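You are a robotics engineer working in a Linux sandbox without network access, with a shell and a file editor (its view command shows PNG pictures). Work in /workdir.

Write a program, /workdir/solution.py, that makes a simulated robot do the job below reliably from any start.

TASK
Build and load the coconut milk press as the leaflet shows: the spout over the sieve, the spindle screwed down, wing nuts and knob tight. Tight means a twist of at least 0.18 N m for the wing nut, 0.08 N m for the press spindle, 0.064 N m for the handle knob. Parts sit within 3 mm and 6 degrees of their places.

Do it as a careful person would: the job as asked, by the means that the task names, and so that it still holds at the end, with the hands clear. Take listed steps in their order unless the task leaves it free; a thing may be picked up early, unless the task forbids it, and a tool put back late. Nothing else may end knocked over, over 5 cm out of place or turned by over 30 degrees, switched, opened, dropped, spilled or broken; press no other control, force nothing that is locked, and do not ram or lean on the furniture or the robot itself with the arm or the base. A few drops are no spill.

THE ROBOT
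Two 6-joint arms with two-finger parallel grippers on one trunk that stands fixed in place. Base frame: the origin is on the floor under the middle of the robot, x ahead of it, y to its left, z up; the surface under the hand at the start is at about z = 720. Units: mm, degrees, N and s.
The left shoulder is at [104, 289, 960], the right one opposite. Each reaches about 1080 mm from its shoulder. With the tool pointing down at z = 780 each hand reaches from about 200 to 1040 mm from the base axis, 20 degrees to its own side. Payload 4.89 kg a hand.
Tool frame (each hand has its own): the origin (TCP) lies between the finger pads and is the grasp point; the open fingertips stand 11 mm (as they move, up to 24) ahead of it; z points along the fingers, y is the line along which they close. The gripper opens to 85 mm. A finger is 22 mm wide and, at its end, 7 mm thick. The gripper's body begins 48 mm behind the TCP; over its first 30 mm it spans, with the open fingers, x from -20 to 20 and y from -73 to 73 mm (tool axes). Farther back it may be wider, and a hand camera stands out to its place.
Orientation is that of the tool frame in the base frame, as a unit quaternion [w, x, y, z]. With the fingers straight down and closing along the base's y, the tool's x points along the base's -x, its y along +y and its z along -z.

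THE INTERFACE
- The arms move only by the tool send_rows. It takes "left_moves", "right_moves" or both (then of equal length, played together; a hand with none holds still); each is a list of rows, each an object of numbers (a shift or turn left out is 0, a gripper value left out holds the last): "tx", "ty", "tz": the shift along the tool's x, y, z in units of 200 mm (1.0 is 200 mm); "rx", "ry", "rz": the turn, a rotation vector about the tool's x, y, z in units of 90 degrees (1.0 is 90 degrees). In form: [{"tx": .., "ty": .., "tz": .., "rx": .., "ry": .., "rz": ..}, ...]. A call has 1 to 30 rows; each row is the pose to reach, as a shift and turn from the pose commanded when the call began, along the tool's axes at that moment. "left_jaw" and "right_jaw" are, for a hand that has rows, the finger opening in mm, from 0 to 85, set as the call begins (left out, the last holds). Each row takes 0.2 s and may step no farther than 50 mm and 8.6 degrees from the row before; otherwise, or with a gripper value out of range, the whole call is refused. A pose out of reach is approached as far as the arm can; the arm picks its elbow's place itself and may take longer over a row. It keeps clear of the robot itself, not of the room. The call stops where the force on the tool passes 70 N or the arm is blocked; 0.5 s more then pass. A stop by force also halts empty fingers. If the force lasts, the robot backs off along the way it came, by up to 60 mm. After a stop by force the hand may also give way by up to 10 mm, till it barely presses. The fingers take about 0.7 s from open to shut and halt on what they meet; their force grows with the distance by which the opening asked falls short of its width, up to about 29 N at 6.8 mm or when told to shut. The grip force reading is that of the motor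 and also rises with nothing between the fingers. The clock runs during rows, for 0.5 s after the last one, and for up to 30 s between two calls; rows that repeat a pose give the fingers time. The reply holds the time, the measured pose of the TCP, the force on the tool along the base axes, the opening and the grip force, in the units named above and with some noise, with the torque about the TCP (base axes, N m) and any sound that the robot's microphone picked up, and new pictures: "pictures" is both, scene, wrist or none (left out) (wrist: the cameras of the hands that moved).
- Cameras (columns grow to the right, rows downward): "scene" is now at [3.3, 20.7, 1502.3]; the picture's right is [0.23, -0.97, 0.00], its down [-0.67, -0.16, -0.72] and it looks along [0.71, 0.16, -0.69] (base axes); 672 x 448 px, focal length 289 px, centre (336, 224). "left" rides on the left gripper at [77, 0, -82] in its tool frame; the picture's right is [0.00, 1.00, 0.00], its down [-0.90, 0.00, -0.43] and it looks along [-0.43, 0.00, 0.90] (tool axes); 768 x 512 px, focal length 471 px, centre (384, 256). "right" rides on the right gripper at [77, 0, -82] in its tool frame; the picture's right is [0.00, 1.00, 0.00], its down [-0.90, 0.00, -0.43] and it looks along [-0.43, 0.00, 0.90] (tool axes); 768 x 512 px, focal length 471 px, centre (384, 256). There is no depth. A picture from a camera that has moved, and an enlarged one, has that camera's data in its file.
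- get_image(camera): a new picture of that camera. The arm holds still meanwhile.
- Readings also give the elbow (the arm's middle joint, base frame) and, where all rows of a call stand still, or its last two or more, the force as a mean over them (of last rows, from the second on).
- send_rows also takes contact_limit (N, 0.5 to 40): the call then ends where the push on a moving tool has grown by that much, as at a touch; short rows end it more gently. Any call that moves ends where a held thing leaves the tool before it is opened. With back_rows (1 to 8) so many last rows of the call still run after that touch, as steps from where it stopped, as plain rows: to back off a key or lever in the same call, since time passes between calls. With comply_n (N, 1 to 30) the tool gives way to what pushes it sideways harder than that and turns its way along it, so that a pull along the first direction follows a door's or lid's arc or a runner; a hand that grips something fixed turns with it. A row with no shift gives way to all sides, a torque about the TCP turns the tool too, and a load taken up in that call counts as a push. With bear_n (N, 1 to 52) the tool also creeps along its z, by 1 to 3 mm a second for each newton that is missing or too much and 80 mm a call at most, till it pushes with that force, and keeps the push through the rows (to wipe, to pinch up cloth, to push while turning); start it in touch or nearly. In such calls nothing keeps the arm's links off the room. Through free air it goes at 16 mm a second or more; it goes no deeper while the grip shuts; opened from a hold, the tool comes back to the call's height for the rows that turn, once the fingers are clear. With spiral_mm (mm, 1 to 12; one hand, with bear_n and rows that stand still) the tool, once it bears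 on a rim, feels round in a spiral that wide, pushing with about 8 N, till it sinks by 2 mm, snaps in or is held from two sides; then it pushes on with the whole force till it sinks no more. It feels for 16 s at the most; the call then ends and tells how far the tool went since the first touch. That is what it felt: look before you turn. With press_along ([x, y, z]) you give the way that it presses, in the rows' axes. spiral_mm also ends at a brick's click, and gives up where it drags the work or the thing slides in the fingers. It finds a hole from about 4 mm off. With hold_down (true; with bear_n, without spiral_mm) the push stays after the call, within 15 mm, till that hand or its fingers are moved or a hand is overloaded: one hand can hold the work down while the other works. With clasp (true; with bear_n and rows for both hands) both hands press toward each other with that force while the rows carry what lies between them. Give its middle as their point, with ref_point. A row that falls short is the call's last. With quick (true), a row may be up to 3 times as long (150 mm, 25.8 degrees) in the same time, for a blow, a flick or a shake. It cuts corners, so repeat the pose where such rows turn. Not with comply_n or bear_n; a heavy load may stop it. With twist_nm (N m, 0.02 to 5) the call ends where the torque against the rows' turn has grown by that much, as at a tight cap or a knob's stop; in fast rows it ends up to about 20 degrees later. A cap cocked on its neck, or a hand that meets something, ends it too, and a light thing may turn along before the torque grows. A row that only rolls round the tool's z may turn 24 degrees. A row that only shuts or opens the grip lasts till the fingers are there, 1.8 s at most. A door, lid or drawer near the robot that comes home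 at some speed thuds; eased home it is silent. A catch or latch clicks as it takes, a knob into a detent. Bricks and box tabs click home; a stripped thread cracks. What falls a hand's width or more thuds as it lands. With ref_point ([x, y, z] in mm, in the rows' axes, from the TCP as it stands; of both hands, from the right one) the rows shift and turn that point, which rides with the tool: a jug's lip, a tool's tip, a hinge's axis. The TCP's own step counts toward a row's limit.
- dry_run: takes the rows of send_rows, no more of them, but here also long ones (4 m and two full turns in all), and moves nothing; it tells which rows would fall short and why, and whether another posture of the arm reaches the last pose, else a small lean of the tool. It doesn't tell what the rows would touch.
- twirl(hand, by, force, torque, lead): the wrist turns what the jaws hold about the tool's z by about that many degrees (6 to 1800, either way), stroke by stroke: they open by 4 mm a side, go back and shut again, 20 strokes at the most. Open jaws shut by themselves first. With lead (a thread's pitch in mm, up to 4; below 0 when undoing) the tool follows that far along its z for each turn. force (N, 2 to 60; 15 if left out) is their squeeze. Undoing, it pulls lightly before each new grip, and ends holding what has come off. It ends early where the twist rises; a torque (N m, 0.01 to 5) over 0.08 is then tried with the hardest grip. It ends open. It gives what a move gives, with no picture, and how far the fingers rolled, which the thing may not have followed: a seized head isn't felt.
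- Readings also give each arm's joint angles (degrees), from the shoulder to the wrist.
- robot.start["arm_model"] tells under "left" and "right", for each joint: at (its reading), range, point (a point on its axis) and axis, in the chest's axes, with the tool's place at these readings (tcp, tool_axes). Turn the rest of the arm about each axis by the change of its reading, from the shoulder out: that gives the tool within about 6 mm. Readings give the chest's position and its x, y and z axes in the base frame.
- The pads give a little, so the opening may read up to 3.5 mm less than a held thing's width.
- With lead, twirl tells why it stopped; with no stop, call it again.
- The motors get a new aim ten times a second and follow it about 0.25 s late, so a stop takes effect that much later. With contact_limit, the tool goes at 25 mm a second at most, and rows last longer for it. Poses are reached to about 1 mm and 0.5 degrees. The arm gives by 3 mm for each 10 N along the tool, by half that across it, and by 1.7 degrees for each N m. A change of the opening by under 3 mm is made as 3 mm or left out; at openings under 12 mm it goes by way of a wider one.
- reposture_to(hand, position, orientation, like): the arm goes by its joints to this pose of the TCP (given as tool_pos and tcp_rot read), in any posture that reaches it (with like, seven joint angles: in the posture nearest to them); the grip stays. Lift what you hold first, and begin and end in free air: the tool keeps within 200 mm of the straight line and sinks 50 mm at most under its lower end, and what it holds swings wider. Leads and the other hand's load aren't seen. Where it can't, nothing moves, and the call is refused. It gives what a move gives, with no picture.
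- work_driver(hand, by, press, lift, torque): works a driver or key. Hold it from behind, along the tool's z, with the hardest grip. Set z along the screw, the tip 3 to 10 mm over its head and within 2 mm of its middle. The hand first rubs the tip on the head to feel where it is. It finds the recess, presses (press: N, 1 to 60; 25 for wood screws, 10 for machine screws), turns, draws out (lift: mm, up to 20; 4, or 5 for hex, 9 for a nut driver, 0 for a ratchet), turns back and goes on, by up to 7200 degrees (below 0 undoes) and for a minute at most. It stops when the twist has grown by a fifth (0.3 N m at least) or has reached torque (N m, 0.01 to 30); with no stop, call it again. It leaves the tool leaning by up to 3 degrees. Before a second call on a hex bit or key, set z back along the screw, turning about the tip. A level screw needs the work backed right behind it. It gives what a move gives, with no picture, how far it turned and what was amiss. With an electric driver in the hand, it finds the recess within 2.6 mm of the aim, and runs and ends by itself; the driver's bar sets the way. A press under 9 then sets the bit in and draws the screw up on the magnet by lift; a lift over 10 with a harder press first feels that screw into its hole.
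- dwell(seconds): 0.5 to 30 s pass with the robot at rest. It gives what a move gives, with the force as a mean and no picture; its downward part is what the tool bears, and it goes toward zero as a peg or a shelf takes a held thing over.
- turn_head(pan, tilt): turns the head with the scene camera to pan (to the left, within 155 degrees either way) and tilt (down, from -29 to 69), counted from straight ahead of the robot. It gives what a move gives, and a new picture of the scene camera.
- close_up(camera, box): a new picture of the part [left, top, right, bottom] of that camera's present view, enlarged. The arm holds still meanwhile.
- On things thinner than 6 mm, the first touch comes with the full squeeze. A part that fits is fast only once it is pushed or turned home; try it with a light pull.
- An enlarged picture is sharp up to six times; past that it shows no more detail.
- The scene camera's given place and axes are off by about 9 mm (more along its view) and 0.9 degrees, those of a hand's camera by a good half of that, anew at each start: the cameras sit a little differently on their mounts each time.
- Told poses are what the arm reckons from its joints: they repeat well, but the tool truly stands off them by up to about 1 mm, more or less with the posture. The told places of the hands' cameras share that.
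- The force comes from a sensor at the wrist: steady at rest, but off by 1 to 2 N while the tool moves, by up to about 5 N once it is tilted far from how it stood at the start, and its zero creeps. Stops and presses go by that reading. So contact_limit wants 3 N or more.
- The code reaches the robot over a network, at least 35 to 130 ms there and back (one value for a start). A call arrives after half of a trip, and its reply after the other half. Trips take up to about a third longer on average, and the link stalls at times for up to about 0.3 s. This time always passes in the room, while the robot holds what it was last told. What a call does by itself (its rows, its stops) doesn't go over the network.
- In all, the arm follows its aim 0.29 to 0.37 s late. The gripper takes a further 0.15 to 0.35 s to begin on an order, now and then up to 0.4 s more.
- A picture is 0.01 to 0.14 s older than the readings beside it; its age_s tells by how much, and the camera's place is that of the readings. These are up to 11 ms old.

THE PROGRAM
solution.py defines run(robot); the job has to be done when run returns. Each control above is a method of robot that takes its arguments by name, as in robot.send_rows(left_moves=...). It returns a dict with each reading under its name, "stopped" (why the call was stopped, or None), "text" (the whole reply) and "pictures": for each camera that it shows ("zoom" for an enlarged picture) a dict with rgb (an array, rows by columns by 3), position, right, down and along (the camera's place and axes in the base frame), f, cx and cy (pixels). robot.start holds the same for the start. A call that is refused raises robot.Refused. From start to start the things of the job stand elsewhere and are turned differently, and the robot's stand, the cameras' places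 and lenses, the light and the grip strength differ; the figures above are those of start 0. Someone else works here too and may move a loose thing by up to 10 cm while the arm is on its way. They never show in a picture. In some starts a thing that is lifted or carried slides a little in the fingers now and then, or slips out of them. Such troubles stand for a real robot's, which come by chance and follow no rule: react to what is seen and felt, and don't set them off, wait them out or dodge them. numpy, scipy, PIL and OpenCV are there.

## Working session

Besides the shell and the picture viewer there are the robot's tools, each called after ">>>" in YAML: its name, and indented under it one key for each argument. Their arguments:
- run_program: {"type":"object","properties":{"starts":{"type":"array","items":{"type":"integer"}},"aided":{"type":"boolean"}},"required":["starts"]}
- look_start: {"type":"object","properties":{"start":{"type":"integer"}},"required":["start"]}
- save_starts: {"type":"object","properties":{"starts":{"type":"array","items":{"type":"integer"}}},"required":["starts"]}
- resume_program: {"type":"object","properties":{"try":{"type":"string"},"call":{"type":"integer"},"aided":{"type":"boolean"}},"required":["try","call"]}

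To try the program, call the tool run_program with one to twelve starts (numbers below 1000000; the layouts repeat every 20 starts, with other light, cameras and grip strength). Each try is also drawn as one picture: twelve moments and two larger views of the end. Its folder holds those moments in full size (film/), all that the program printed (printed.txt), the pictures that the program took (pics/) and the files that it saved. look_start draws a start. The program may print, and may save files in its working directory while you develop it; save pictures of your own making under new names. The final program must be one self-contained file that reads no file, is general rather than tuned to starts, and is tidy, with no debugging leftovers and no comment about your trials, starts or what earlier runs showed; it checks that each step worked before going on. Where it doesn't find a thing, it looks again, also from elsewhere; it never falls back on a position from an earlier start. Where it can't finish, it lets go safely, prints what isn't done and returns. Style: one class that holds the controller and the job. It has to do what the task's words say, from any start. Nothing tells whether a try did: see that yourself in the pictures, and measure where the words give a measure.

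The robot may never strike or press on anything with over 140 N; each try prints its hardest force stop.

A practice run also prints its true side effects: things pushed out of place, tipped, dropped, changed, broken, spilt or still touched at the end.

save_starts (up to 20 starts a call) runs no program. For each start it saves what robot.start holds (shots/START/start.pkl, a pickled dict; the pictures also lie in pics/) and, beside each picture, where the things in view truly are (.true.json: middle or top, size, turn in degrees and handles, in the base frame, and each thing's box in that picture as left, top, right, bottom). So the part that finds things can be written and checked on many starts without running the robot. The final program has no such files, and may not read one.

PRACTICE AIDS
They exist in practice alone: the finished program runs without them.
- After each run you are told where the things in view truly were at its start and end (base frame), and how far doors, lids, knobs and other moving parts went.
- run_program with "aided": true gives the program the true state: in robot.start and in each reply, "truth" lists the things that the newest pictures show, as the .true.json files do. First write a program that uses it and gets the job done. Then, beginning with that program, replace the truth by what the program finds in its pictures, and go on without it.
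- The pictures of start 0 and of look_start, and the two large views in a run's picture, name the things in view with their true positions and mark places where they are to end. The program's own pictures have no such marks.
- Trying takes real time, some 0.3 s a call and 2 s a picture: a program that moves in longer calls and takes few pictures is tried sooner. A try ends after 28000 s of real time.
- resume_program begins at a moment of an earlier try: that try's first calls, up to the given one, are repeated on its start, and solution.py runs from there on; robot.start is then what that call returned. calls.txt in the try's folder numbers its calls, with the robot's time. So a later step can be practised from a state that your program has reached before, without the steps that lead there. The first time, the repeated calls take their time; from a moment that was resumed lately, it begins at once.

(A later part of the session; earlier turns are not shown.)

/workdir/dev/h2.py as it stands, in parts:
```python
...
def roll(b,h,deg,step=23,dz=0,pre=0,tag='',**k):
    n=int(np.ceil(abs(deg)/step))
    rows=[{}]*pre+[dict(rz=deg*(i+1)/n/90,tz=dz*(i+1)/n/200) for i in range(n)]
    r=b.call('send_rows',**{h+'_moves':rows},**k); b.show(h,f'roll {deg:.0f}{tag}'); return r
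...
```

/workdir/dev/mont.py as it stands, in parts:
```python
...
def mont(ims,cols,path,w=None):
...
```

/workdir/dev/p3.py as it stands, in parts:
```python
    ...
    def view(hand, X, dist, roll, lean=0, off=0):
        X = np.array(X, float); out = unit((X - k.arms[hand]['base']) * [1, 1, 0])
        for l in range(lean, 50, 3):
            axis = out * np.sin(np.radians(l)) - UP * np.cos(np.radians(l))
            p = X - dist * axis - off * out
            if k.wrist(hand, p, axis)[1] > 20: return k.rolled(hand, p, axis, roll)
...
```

```bash
cd /workdir/dev; cat mont.py; cat > data.py <<'E'
import pickle, glob, cv2, numpy as np
RUNS={int(p.split('start')[1].split('/')[0]):p for p in glob.glob('/workdir/runs/02[23]_start*/log.pkl')}
_c={}
def load(s):
    if s not in _c:
        _c.clear()
        L=pickle.load(open(RUNS[s],'rb'))
        for e in L: e['pic']['rgb']=cv2.imdecode(e['pic']['rgb'],1)
        _c[s]=L
    return _c[s]
E
python3 - <<'E'
from data import *
L=load(20)
for i,e in enumerate(L): print(i,e['tag'],e['hand'],e['zoom'],round(e['pic']['f']),end=' | ')
ims=[cv2.resize(L[i]['pic']['rgb'],(576,384),interpolation=cv2.INTER_AREA) for i in (1,2,3,4,5,6,19,20,21,22,23,24)]
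im=np.vstack([np.hstack(ims[i:i+3]) for i in range(0,12,3)])
cv2.imwrite('/workdir/v/a.png',im[...,::-1])
E
```

```text
import numpy as np, cv2
from PIL import Image
def mont(ims,cols,path,w=None):
    if w: ims=[cv2.resize(i,(w,int(w*i.shape[0]/i.shape[1])),interpolation=cv2.INTER_AREA if w<i.shape[1] else cv2.INTER_CUBIC) for i in ims]
    H=max(i.shape[0] for i in ims); W=max(i.shape[1] for i in ims)
    rows=(len(ims)+cols-1)//cols
    M=np.zeros((rows*H,cols*W,3),np.uint8)
    for k,i in enumerate(ims):
        if i.ndim==2: i=np.dstack([i]*3)
        M[k//cols*H:k//cols*H+i.shape[0],k%cols*W:k%cols*W+i.shape[1]]=i
    Image.fromarray(M).save(path)
0 scene scene False 296 | 1 scene scene True 586 | 2 stand-110 left False 471 | 3 stand0 left False 471 | 4 stand110 left False 471 | 5 tray0 left False 471 | 6 tray1 left False 471 | 7 hover catch beaker left False 471 | 8 hover catch beaker left True 1058 | 9 hover milk sieve left False 471 | 10 hover milk sieve left True 1048 | 11 hover drip pan left False 471 | 12 hover drip pan left True 550 | 13 hover strainer dish left False 471 | 14 hover strainer dish left True 819 | 15 hover press cylinder left False 471 | 16 hover press cylinder left True 808 | 17 hover coconut bundle left False 471 | 18 hover coconut bundle left True 991 | 19 stand-110 right False 471 | 20 stand0 right False 471 | 21 stand110 right False 471 | 22 tray0 right False 471 | 23 tray1 right False 471 | 24 hover wooden plunger right False 471 | 25 hover wooden plunger right True 982 | 26 hover cross beam right False 471 | 27 hover cross beam right True 471 | 28 hover turning handle right False 471 | 29 hover turning handle right True 597 | 30 hover press spindle right False 471 | 31 hover press spindle right True 713 | 32 hover handle knob right False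 471 | 33 hover handle knob right True 1827 | 34 hover wing nut[738.0, -245.0, 734.0] right False 471 | 35 hover wing nut[738.0, -245.0, 734.0] right True 1457 | 36 hover wing nut[669.0, -153.0, 734.0] right False 471 | 37 hover wing nut[669.0, -153.0, 734.0] right True 1289 | 
```

View /workdir/v/a.png

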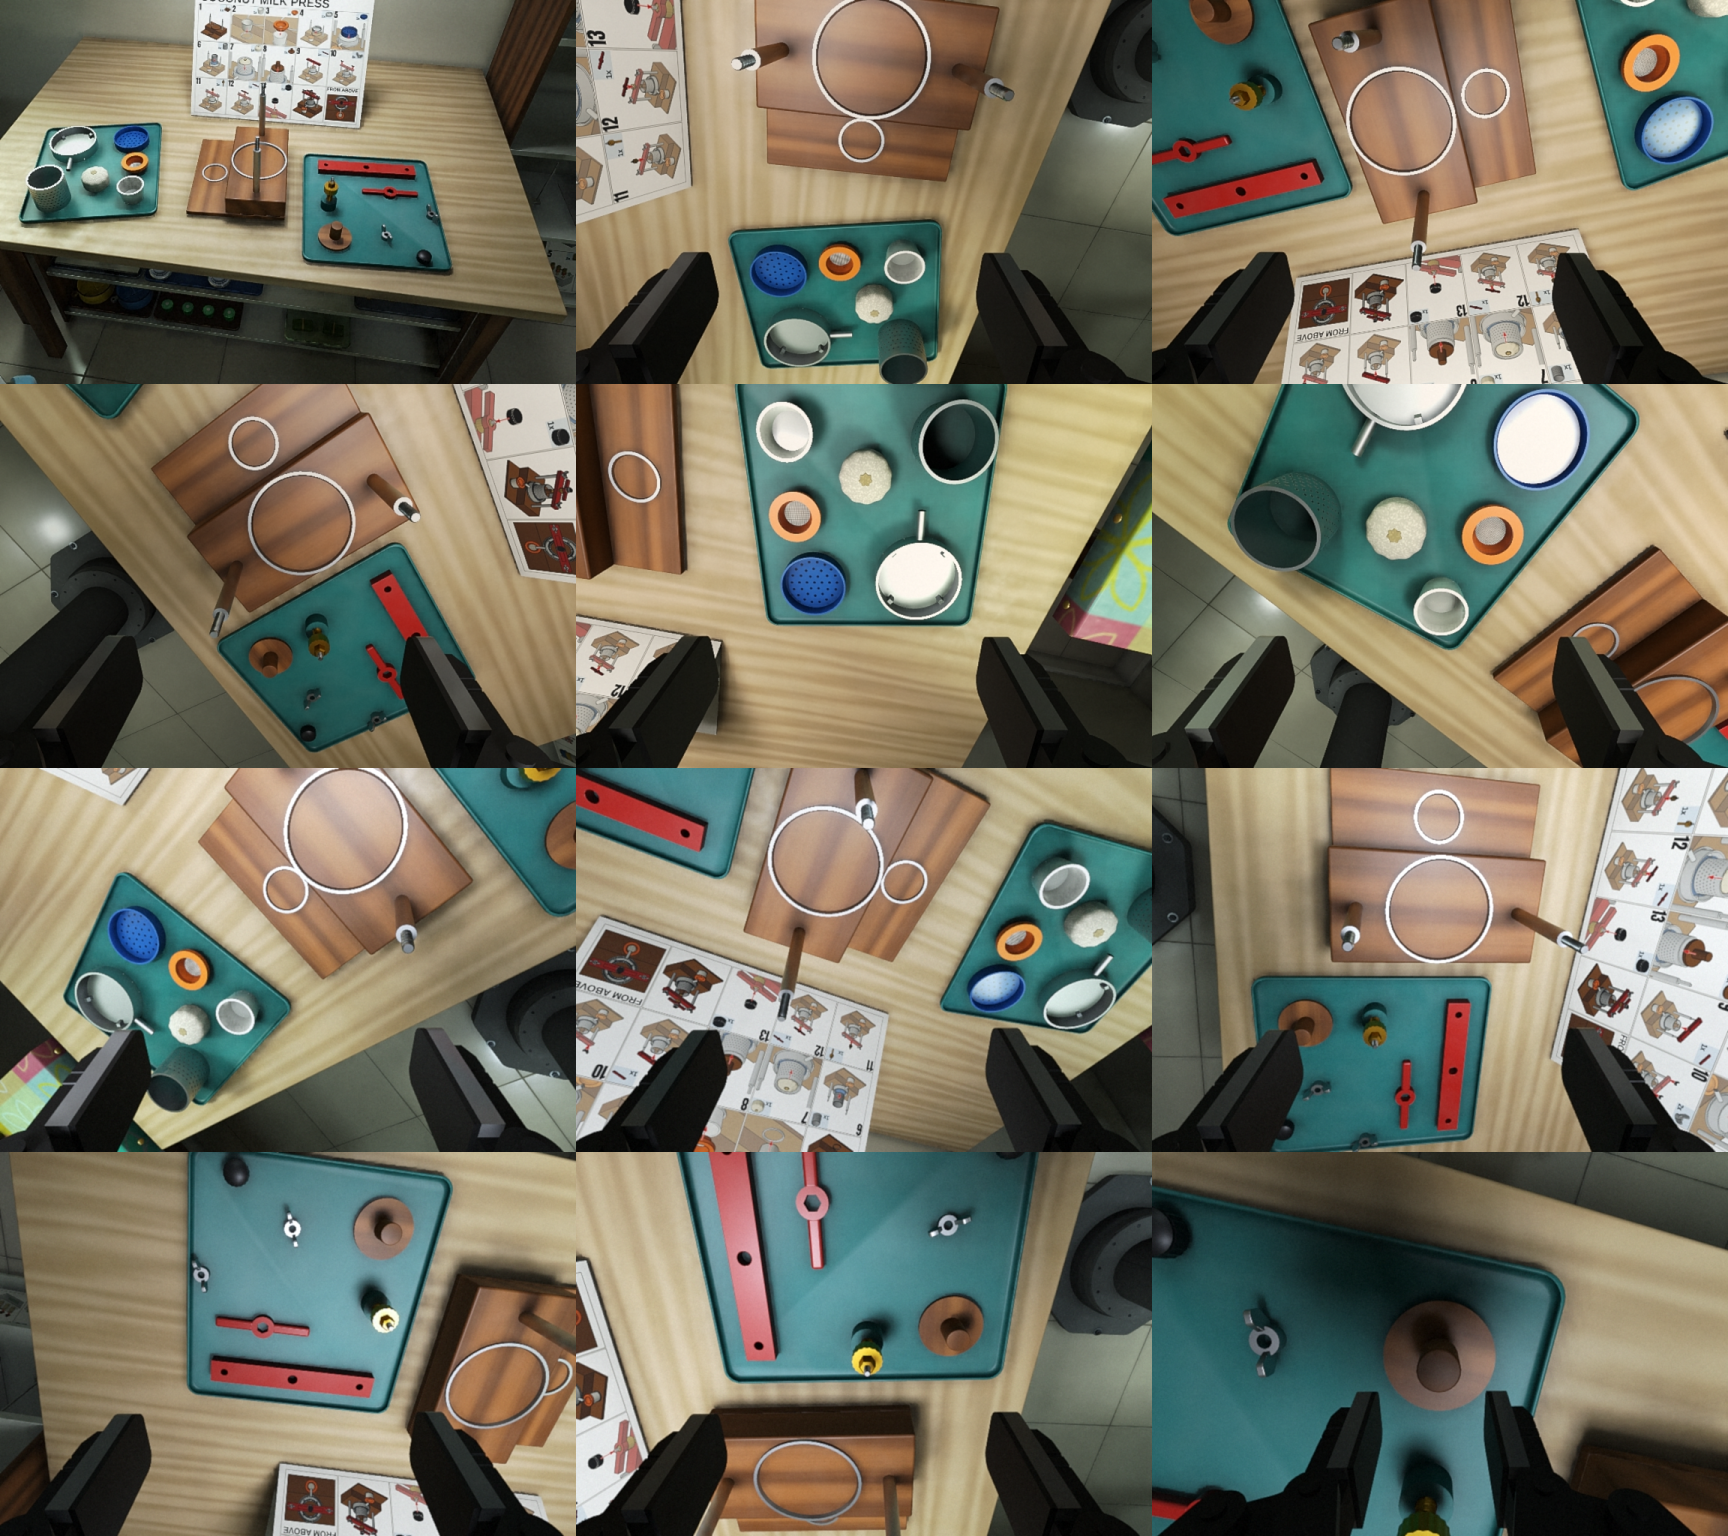

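```bash
cd /workdir/dev; python3 - <<'E'
from data import *
from mont import mont
ims=[]
for s in (20,27,38):
    L=load(s)
    z=[e['pic']['rgb'] for e in L if e['zoom'] and e['tag'].startswith('hover')]
    ims+=z[:13]
mont(ims[:36],6,'/workdir/v/a.png',300)
E
```

```text
(no output)
```

View /workdir/v/a.png

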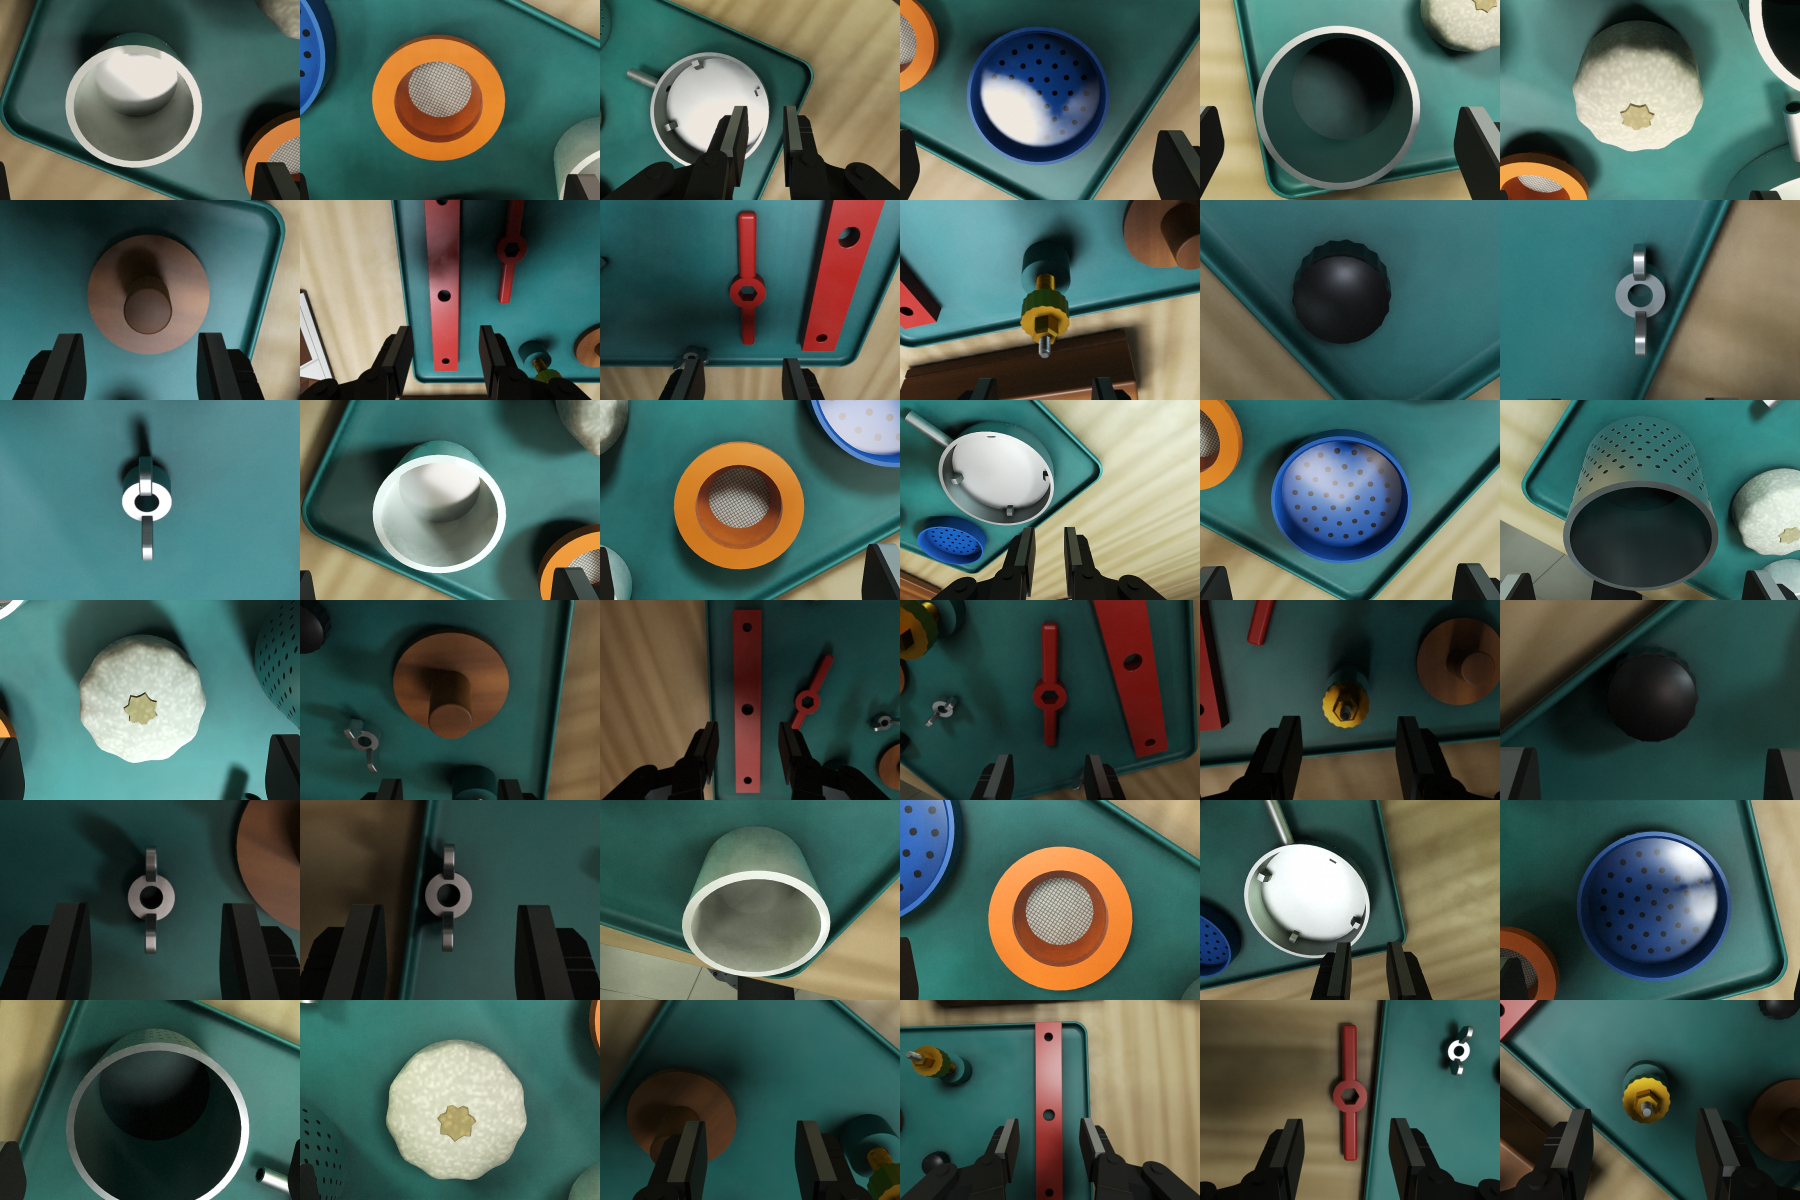

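```bash
cd /workdir/dev; ls src; mkdir -p old; mv src/* old/ 2>/dev/null
cat > src/a_geo.py <<'E'
from types import SimpleNamespace

import cv2
import numpy as np
from scipy.optimize import least_squares
from scipy.spatial import cKDTree
from scipy.spatial.transform import Rotation

UP = np.array([0.0, 0.0, 1.0])


# ---------------------------------------------------------------------------- poses

def unit(vector):
    return vector / np.linalg.norm(vector, axis=-1, keepdims=True)


def wrap(angle, period=360.0):
    return (angle + period / 2) % period - period / 2


def heading(vector):
    return np.degrees(np.arctan2(vector[1], vector[0]))


def frame(position=(0, 0, 0), turn=(0, 0, 0)):
    """The 4 x 4 pose with this position and rotation vector."""
    pose = np.eye(4)
    pose[:3, :3] = Rotation.from_rotvec(turn, degrees=True).as_matrix()
    pose[:3, 3] = position
    return pose


def level(x=0.0, y=0.0, z=0.0, yaw=0.0):
    return frame((x, y, z), (0, 0, yaw))


def raised(pose, height):
    return level(z=height) @ pose


def pointing(yaw, lean=0.0):
    """A tool that points down, leaning about its closing axis towards yaw."""
    return level(yaw=yaw) @ frame(turn=(0, 180 - lean, 0))


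def turn_of(pose):
    return Rotation.from_matrix(pose[:3, :3]).as_rotvec(degrees=True)


def carry(pose, points):
    return points @ pose[:3, :3].T + pose[:3, 3]


inverse = np.linalg.inv
E
cat > vis.py <<'E'
exec(open('/workdir/dev/src/a_geo.py').read())

def ring(radius, z, x=0.0, y=0.0, wall=False, count=None):
    count = count or int(np.clip(4 * radius, 20, 90))
    a = (np.arange(count) + 0.5) * 2 * np.pi / count
    out = np.c_[np.cos(a), np.sin(a), 0 * a]
    return np.c_[out * radius + (x, y, z), np.cross(UP, out), out if wall else 0 * out + UP]

def line(start, end, facing=UP, count=None):
    start, end = np.array(start, float), np.array(end, float)
    count = count or int(np.clip(np.linalg.norm(end - start) / 1.5, 3, 25))
    share = (np.arange(count)[:, None] + 0.5) / count
    return np.c_[start + share * (end - start), np.tile(np.r_[unit(end - start), facing], (count, 1))]

def polygon(corners, z):
    return np.vstack([line((*a, z), (*b, z)) for a, b in zip(corners, np.roll(corners, 1, 0))])

def rectangle(a, b, z):
    return polygon([(a, b), (-a, b), (-a, -b), (a, -b)], z)

def placed(edges, pose):
    return np.c_[carry(pose, edges[:, :3]), edges[:, 3:6] @ pose[:3, :3].T, edges[:, 6:] @ pose[:3, :3].T]

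def develop(raw, mount=np.eye(4)):
    told = np.eye(4)
    told[:3] = np.c_[raw['right'], raw['down'], raw['along'], raw['position']]
    told = frame(told[:3, 3], turn_of(told))
    rgb = cv2.GaussianBlur(raw['rgb'].astype(np.float32), (0, 0), 1.0)
    gradient = cv2.Sobel(rgb, -1, 1, 0) + 1j * cv2.Sobel(rgb, -1, 0, 1)
    tensor = (gradient ** 2).sum(2)
    strength = np.sqrt(abs(tensor)).astype(np.float32)
    normal = np.exp(0.5j * np.angle(tensor))
    rows, columns = np.indices(strength.shape)
    grid = columns + 1j * rows
    ahead, behind = (cv2.remap(strength, at.real.astype(np.float32), at.imag.astype(np.float32), cv2.INTER_LINEAR, borderMode=cv2.BORDER_REPLICATE)
                     for at in (grid + normal, grid - normal))
    noise = np.median(strength)
    crest = (strength > ahead) & (strength > behind) & (strength > 2.5 * noise)
    strength, ahead, behind, normal = strength[crest], ahead[crest], behind[crest], normal[crest]
    spot = grid[crest] + (0.5 + 0.5j) + normal * (ahead - behind) / (2 * (2 * strength - ahead - behind))
    weight = strength ** 2 / (strength ** 2 + (4 * noise) ** 2)
    field = np.zeros(crest.shape, np.complex64)
    field[crest] = weight * normal ** 2
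    return SimpleNamespace(rgb=rgb, raw=raw['rgb'], told=told, pose=told @ mount, f=raw['f'], centre=raw['cx'] + 1j * raw['cy'],
                           spot=spot, normal=normal, weight=weight, field=field, free=np.ones(crest.shape, bool), blurred={},
                           tree=cKDTree(np.c_[spot.real, spot.imag]))

def project(picture, points, camera=None):
    camera = picture.pose if camera is None else camera
    seen = (points - camera[:3, 3]) @ camera[:3, :3]
    return picture.centre + picture.f * (seen[..., 0] + 1j * seen[..., 1]) / np.maximum(seen[..., 2], 1.0)

def sample(image, pixels):
    rows, columns = image.shape[:2]
    inside = (pixels.real >= 2) & (pixels.real < columns - 2) & (pixels.imag >= 2) & (pixels.imag < rows - 2)
    pixels = np.where(inside, pixels, 0)
    return image[pixels.imag.astype(int), pixels.real.astype(int)], inside

def trace(picture, edges, shifts=np.zeros(3)):
    points = edges[:, :3] + shifts[..., None, :]
    pixels = project(picture, points)
    normals = 1j * (project(picture, points + 0.1 * edges[:, 3:6]) - pixels)
    free, inside = sample(picture.free, pixels)
    facing = ((picture.pose[:3, 3] - points) * edges[:, 6:]).sum(-1) > 0
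    return pixels, normals / np.maximum(abs(normals), 1e-9), facing, free & inside & facing

def scale(picture, point):
    return picture.f / max((point - picture.pose[:3, 3]) @ picture.pose[:3, 2], 30)

def agreement(picture, edges, shifts, blur):
    blur = max(round(blur * 2) / 2, 1.0)
    if blur not in picture.blurred:
        picture.blurred[blur] = cv2.GaussianBlur(picture.field[..., None].view(np.float32), (0, 0), blur).view(np.complex64)[..., 0] * 2.5 * blur
    pixels, normals, facing, visible = trace(picture, edges, shifts)
    found = (sample(picture.blurred[blur], pixels)[0] * normals.conj() ** 2).real.clip(-0.3, 1)
    return (found * visible).sum(-1) / np.maximum(visible.sum(-1), 0.6 * facing.sum(-1) + 1)

def match(picture, edges, pose, reach):
    pixels, normals, facing, visible = trace(picture, placed(edges, pose))
    distance, near = picture.tree.query(np.c_[pixels.real, pixels.imag], k=12)
    across = abs(((picture.spot[near] - pixels[:, None]) * normals.conj()[:, None]).real)
    fitting = (abs((picture.normal[near] * normals.conj()[:, None]).real) > 0.93) & (across < reach) & (distance < reach + 1)
    merit = fitting * picture.weight[near] / (1 + (distance / reach) ** 2)
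    best = near[np.arange(len(near)), merit.argmax(1)]
    good = visible & fitting.any(1)
    return SimpleNamespace(picture=picture, points=edges[good, :3], spots=picture.spot[best[good]], normals=normals[good], weights=picture.weight[best[good]],
                           support=good.sum() / max(visible.sum(), 0.6 * facing.sum() + 1), good=good, visible=visible)

def misfit(pairs, pose, camera=None):
    return pairs.weights * ((project(pairs.picture, carry(pose, pairs.points), camera) - pairs.spots) * pairs.normals.conj()).real

def fit(pictures, edges, guess, spread, reaches=(4, 2.5, 1.5, 1.5)):
    spread = np.array(spread, float)
    change, loose = np.zeros(6), spread > 0
    def moved(values):
        change[loose] = values
        return guess @ frame(change[:3], change[3:])
    values = change[loose]
    for reach in reaches:
        pairs = [match(p, edges, moved(values), reach) for p in pictures]
        values = least_squares(lambda v: np.concatenate([misfit(p, moved(v)) for p in pairs] + [v / spread[loose]]), values, loss='soft_l1', f_scale=0.4, max_nfev=12).x
    pose = moved(values)
    return pose, [match(p, edges, pose, 1.2).support for p in pictures]

def grid(centre, radius, step):
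    axis = np.arange(-(radius // step), radius // step + 1) * step
    x, y = (v.ravel() for v in np.meshgrid(axis, axis))
    return np.c_[x, y, 0 * x][np.hypot(x, y) <= radius] + centre

def scan(picture, edges, spots, yaws, step):
    blur = 0.6 * step * scale(picture, spots.mean(0))
    edges = edges[::1 + len(edges) // 130]
    scores = np.array([agreement(picture, placed(edges, level(yaw=yaw)), spots, blur) for yaw in yaws])
    which, where = np.unravel_index(scores.argmax(), scores.shape)
    return level(*spots[where], yaws[which]), scores.max()

def overlay(picture, edges, pose, im=None):
    im = picture.raw.copy() if im is None else im
    m = match(picture, edges, pose, 1.2)
    px = project(picture, carry(pose, edges[:, :3]))
    for p, g, v in zip(px, m.good, m.visible):
        if v: cv2.circle(im, (int((p.real - .5) * 16), int((p.imag - .5) * 16)), 20, (0, 255, 0) if g else (255, 0, 255), -1, cv2.LINE_AA, 4)
    return im
E
cat > t_cal.py <<'E'
from vis import *
from data import *
from mont import mont
import time,sys
def tr(e,name):
    return [t for t in e['truth'] if t['name']==name]
def stand_truth(L):
    t=[t for e in L for t in tr(e,'press stand')][0]
    return level(t['centre'][0],t['centre'][1],720,t['yaw'])@level(0,40,0)
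STAND=np.vstack([ring(58,62),ring(55,62),ring(27.5,17,y=-96),ring(24.5,17,y=-96,count=60)]+[ring(r,z,x=x) for x in(-88,88) for r,z in((7,165),(3,195))]+[rectangle(115,60,58)])
def calibrate(pics,edges,poses):
    base=poses[0]; v=np.zeros(9)
    un=lambda v:(base@level(v[0],v[1],0,v[2]),frame(v[3:6],v[6:9]))
    for reach in (2,3,2,1.5,1.5):
        pairs=[match(p,edges,q,reach) for p,q in zip(pics,poses)]
        def res(v):
            s,m=un(v); return np.concatenate([misfit(p,s,p.picture.told@m) for p in pairs]+[v[3:]/[5,5,5,.5,.5,.5]*.3])
        r=least_squares(res,v,loss='soft_l1',f_scale=.4); v=r.x
        s,m=un(v); poses=[s]*len(pics)
        for p in pics: p.pose=p.told@m
    return s,m,np.sqrt(np.mean(r.fun**2)),[match(p,edges,s,1.2).support for p in pics]
if __name__=='__main__':
  out={}
  for s in sorted(RUNS):
    L=load(s); S=stand_truth(L)
    for hand in('left','right'):
        t0=time.time()
        pics=[develop(e['pic']) for e in L if e['tag'].startswith('stand') and e['hand']==hand]
        poses=[]
        for p in pics:
            g,sc=scan(p,STAND,grid(S[:3,3],20,2),heading(S[:,0])+np.arange(-3,3.1,1),2)
            poses.append(fit([p],STAND,g,(5,5,5,1,1,2))[0])
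        st,m,rms,sup=calibrate(pics,STAND,poses)
        out[s,hand]=(st,m)
        print(s,hand,'dS',(st-S)[:2,3].round(2),round(wrap(heading(st[:,0])-heading(S[:,0])),2),'mount',m[:3,3].round(1),turn_of(m).round(2),'rms %.2f'%rms,np.round(sup,2),'%.1fs'%(time.time()-t0))
        if s==20 and hand=='left': mont([overlay(p,STAND,st) for p in pics],2,'/workdir/v/a.png')
  pickle.dump(out,open('cal.pkl','wb'))
E
python3 t_cal.py
```

```text
20 left dS [-1.98 -0.78] -1.2 mount [7.4 3.2 1.3] [-0.06 -0.61  0.87] rms 0.43 [0.94 0.94 0.9 ] 0.4s
20 right dS [0.31 1.79] 0.44 mount [3.5 2.8 0.9] [ 0.37 -0.32 -0.04] rms 0.54 [0.9  0.9  0.88] 0.3s
21 left dS [1.54 0.24] -0.49 mount [1.8 4.5 4. ] [-0.01 -0.71  1.26] rms 0.77 [0.61 0.62 0.56] 0.3s
21 right dS [0.61 0.17] 0.27 mount [-2.  -1.1 -0.1] [-0.27 -0.21 -0.15] rms 0.52 [0.93 0.91 0.9 ] 0.3s
22 left dS [-0.06  1.13] 0.56 mount [ 1.7 -3.5 -1.1] [-0.41  0.23 -0.01] rms 0.54 [0.89 0.9  0.87] 0.3s
22 right dS [0.88 1.76] 1.91 mount [-4.7  2.7  3.6] [-1.09  0.44 -1.91] rms 0.47 [0.89 0.9  0.83] 0.3s
24 left dS [-2.53  0.51] 0.27 mount [ 1.2 -4.8 -4.4] [-0.02  0.08  0.35] rms 0.70 [0.56 0.64 0.62] 0.4s
24 right dS [ 0.32 -0.26] 0.56 mount [-4.2  0.3 -0.4] [ 0.18 -0.05 -0.31] rms 0.50 [0.87 0.92 0.88] 0.3s
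25 left dS [ 0.85 -0.16] -0.04 mount [-1.4  4.8  3.1] [ 0.22 -0.32 -0.34] rms 0.42 [0.96 0.96 0.93] 0.3s
25 right dS [-1.85 -1.21] -1.57 mount [-1.2  5.  -6.2] [ 0.33 -0.54  1.1 ] rms 0.61 [0.81 0.77 0.85] 0.3s
27 left dS [-0.6 -0.1] 0.42 mount [ 3.3 -1.3 -1. ] [0.   0.3  0.35] rms 0.44 [0.89 0.96 0.88] 0.3s
27 right dS [3.24 0.05] 0.1 mount [ 3.8 -2.2 -6.6] [-0.12 -0.6  -0.02] rms 0.54 [0.85 0.82 0.76] 0.3s
28 left dS [1.27 0.54] -0.24 mount [-3.1  4.1  2. ] [-0.2   0.25 -0.11] rms 0.41 [0.91 0.89 0.9 ] 0.3s
28 right dS [ 1.89 -0.01] -0.73 mount [ 1.6 -9.6 -4.9] [ 0.26 -0.33  0.64] rms 0.53 [0.91 0.8  0.83] 0.3s
32 left dS [-0.37 -0.41] 1.56 mount [ 0.5 -2.3 -1. ] [-0.26  0.41 -1.1 ] rms 0.37 [0.93 0.93 0.91] 0.3s
32 right dS [-0.25  1.72] 1.45 mount [-1.2 -0.7 -9. ] [-0.28  0.27 -0.75] rms 0.41 [0.93 0.91 0.92] 0.3s
35 left dS [-0.01 -1.05] 0.64 mount [0.8 4.5 1.9] [-0.17  0.15 -0.94] rms 0.59 [0.93 0.87 0.85] 0.3s
35 right dS [-0.79  0.24] -0.88 mount [2.7 3.  1.8] [-0.09 -0.12  0.2 ] rms 0.33 [0.96 0.91 0.87] 0.3s
37 left dS [ 1.29 -1.96] 0.35 mount [-0.3 -4.1 -1.9] [-0.46  0.36 -0.28] rms 0.57 [0.89 0.84 0.96] 0.3s
37 right dS [-0.67  0.51] -1.43 mount [ 3.7 -1.7 -1.7] [ 0.03 -0.09  0.72] rms 0.43 [0.96 0.9  0.91] 0.3s
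38 left dS [-0.56  8.38] -7.56 mount [ 4.4 -1.   7.5] [-0.13 -3.15  7.64] rms 0.77 [0.64 0.55 0.68] 0.3s
38 right dS [2.42 2.81] 0.22 mount [ 2.4  1.6 -1.9] [0.03 0.11 0.43] rms 0.57 [0.89 0.68 0.78] 0.3s
```

View /workdir/v/a.png

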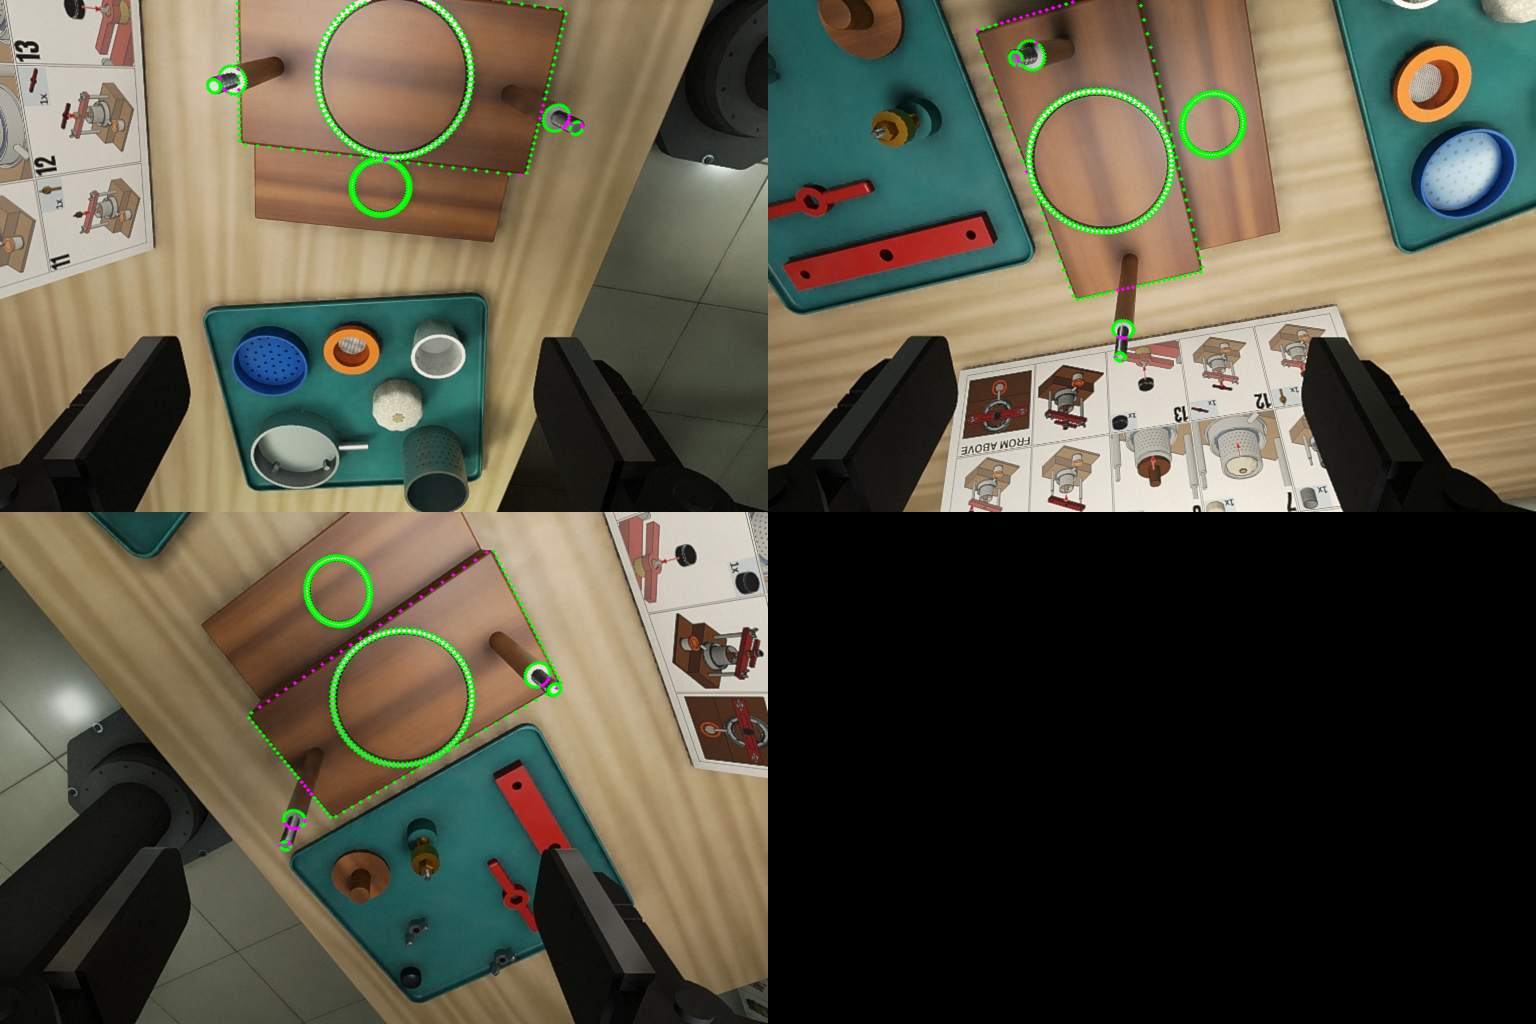

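```bash
cd /workdir/dev; python3 - <<'E'
from data import *
from mont import mont
ims=[]
for name,ss in (('wing',(20,22,25)),('spindle',(21,25,35)),('knob',(21,25,28)),('bundle',(21,25,28))):
  for s in ss:
    L=load(s)
    e=[e for e in L if e['zoom'] and name in e['tag']][0]
    im=e['pic']['rgb']
    if name=='spindle': im=im[128:384,256:512]
    else: im=im[:,128:640]
    ims.append(np.clip(im*(150/np.percentile(im,90)),0,255).astype(np.uint8))
mont(ims,6,'/workdir/v/a.png',320)
E
```

```text
(no output)
```

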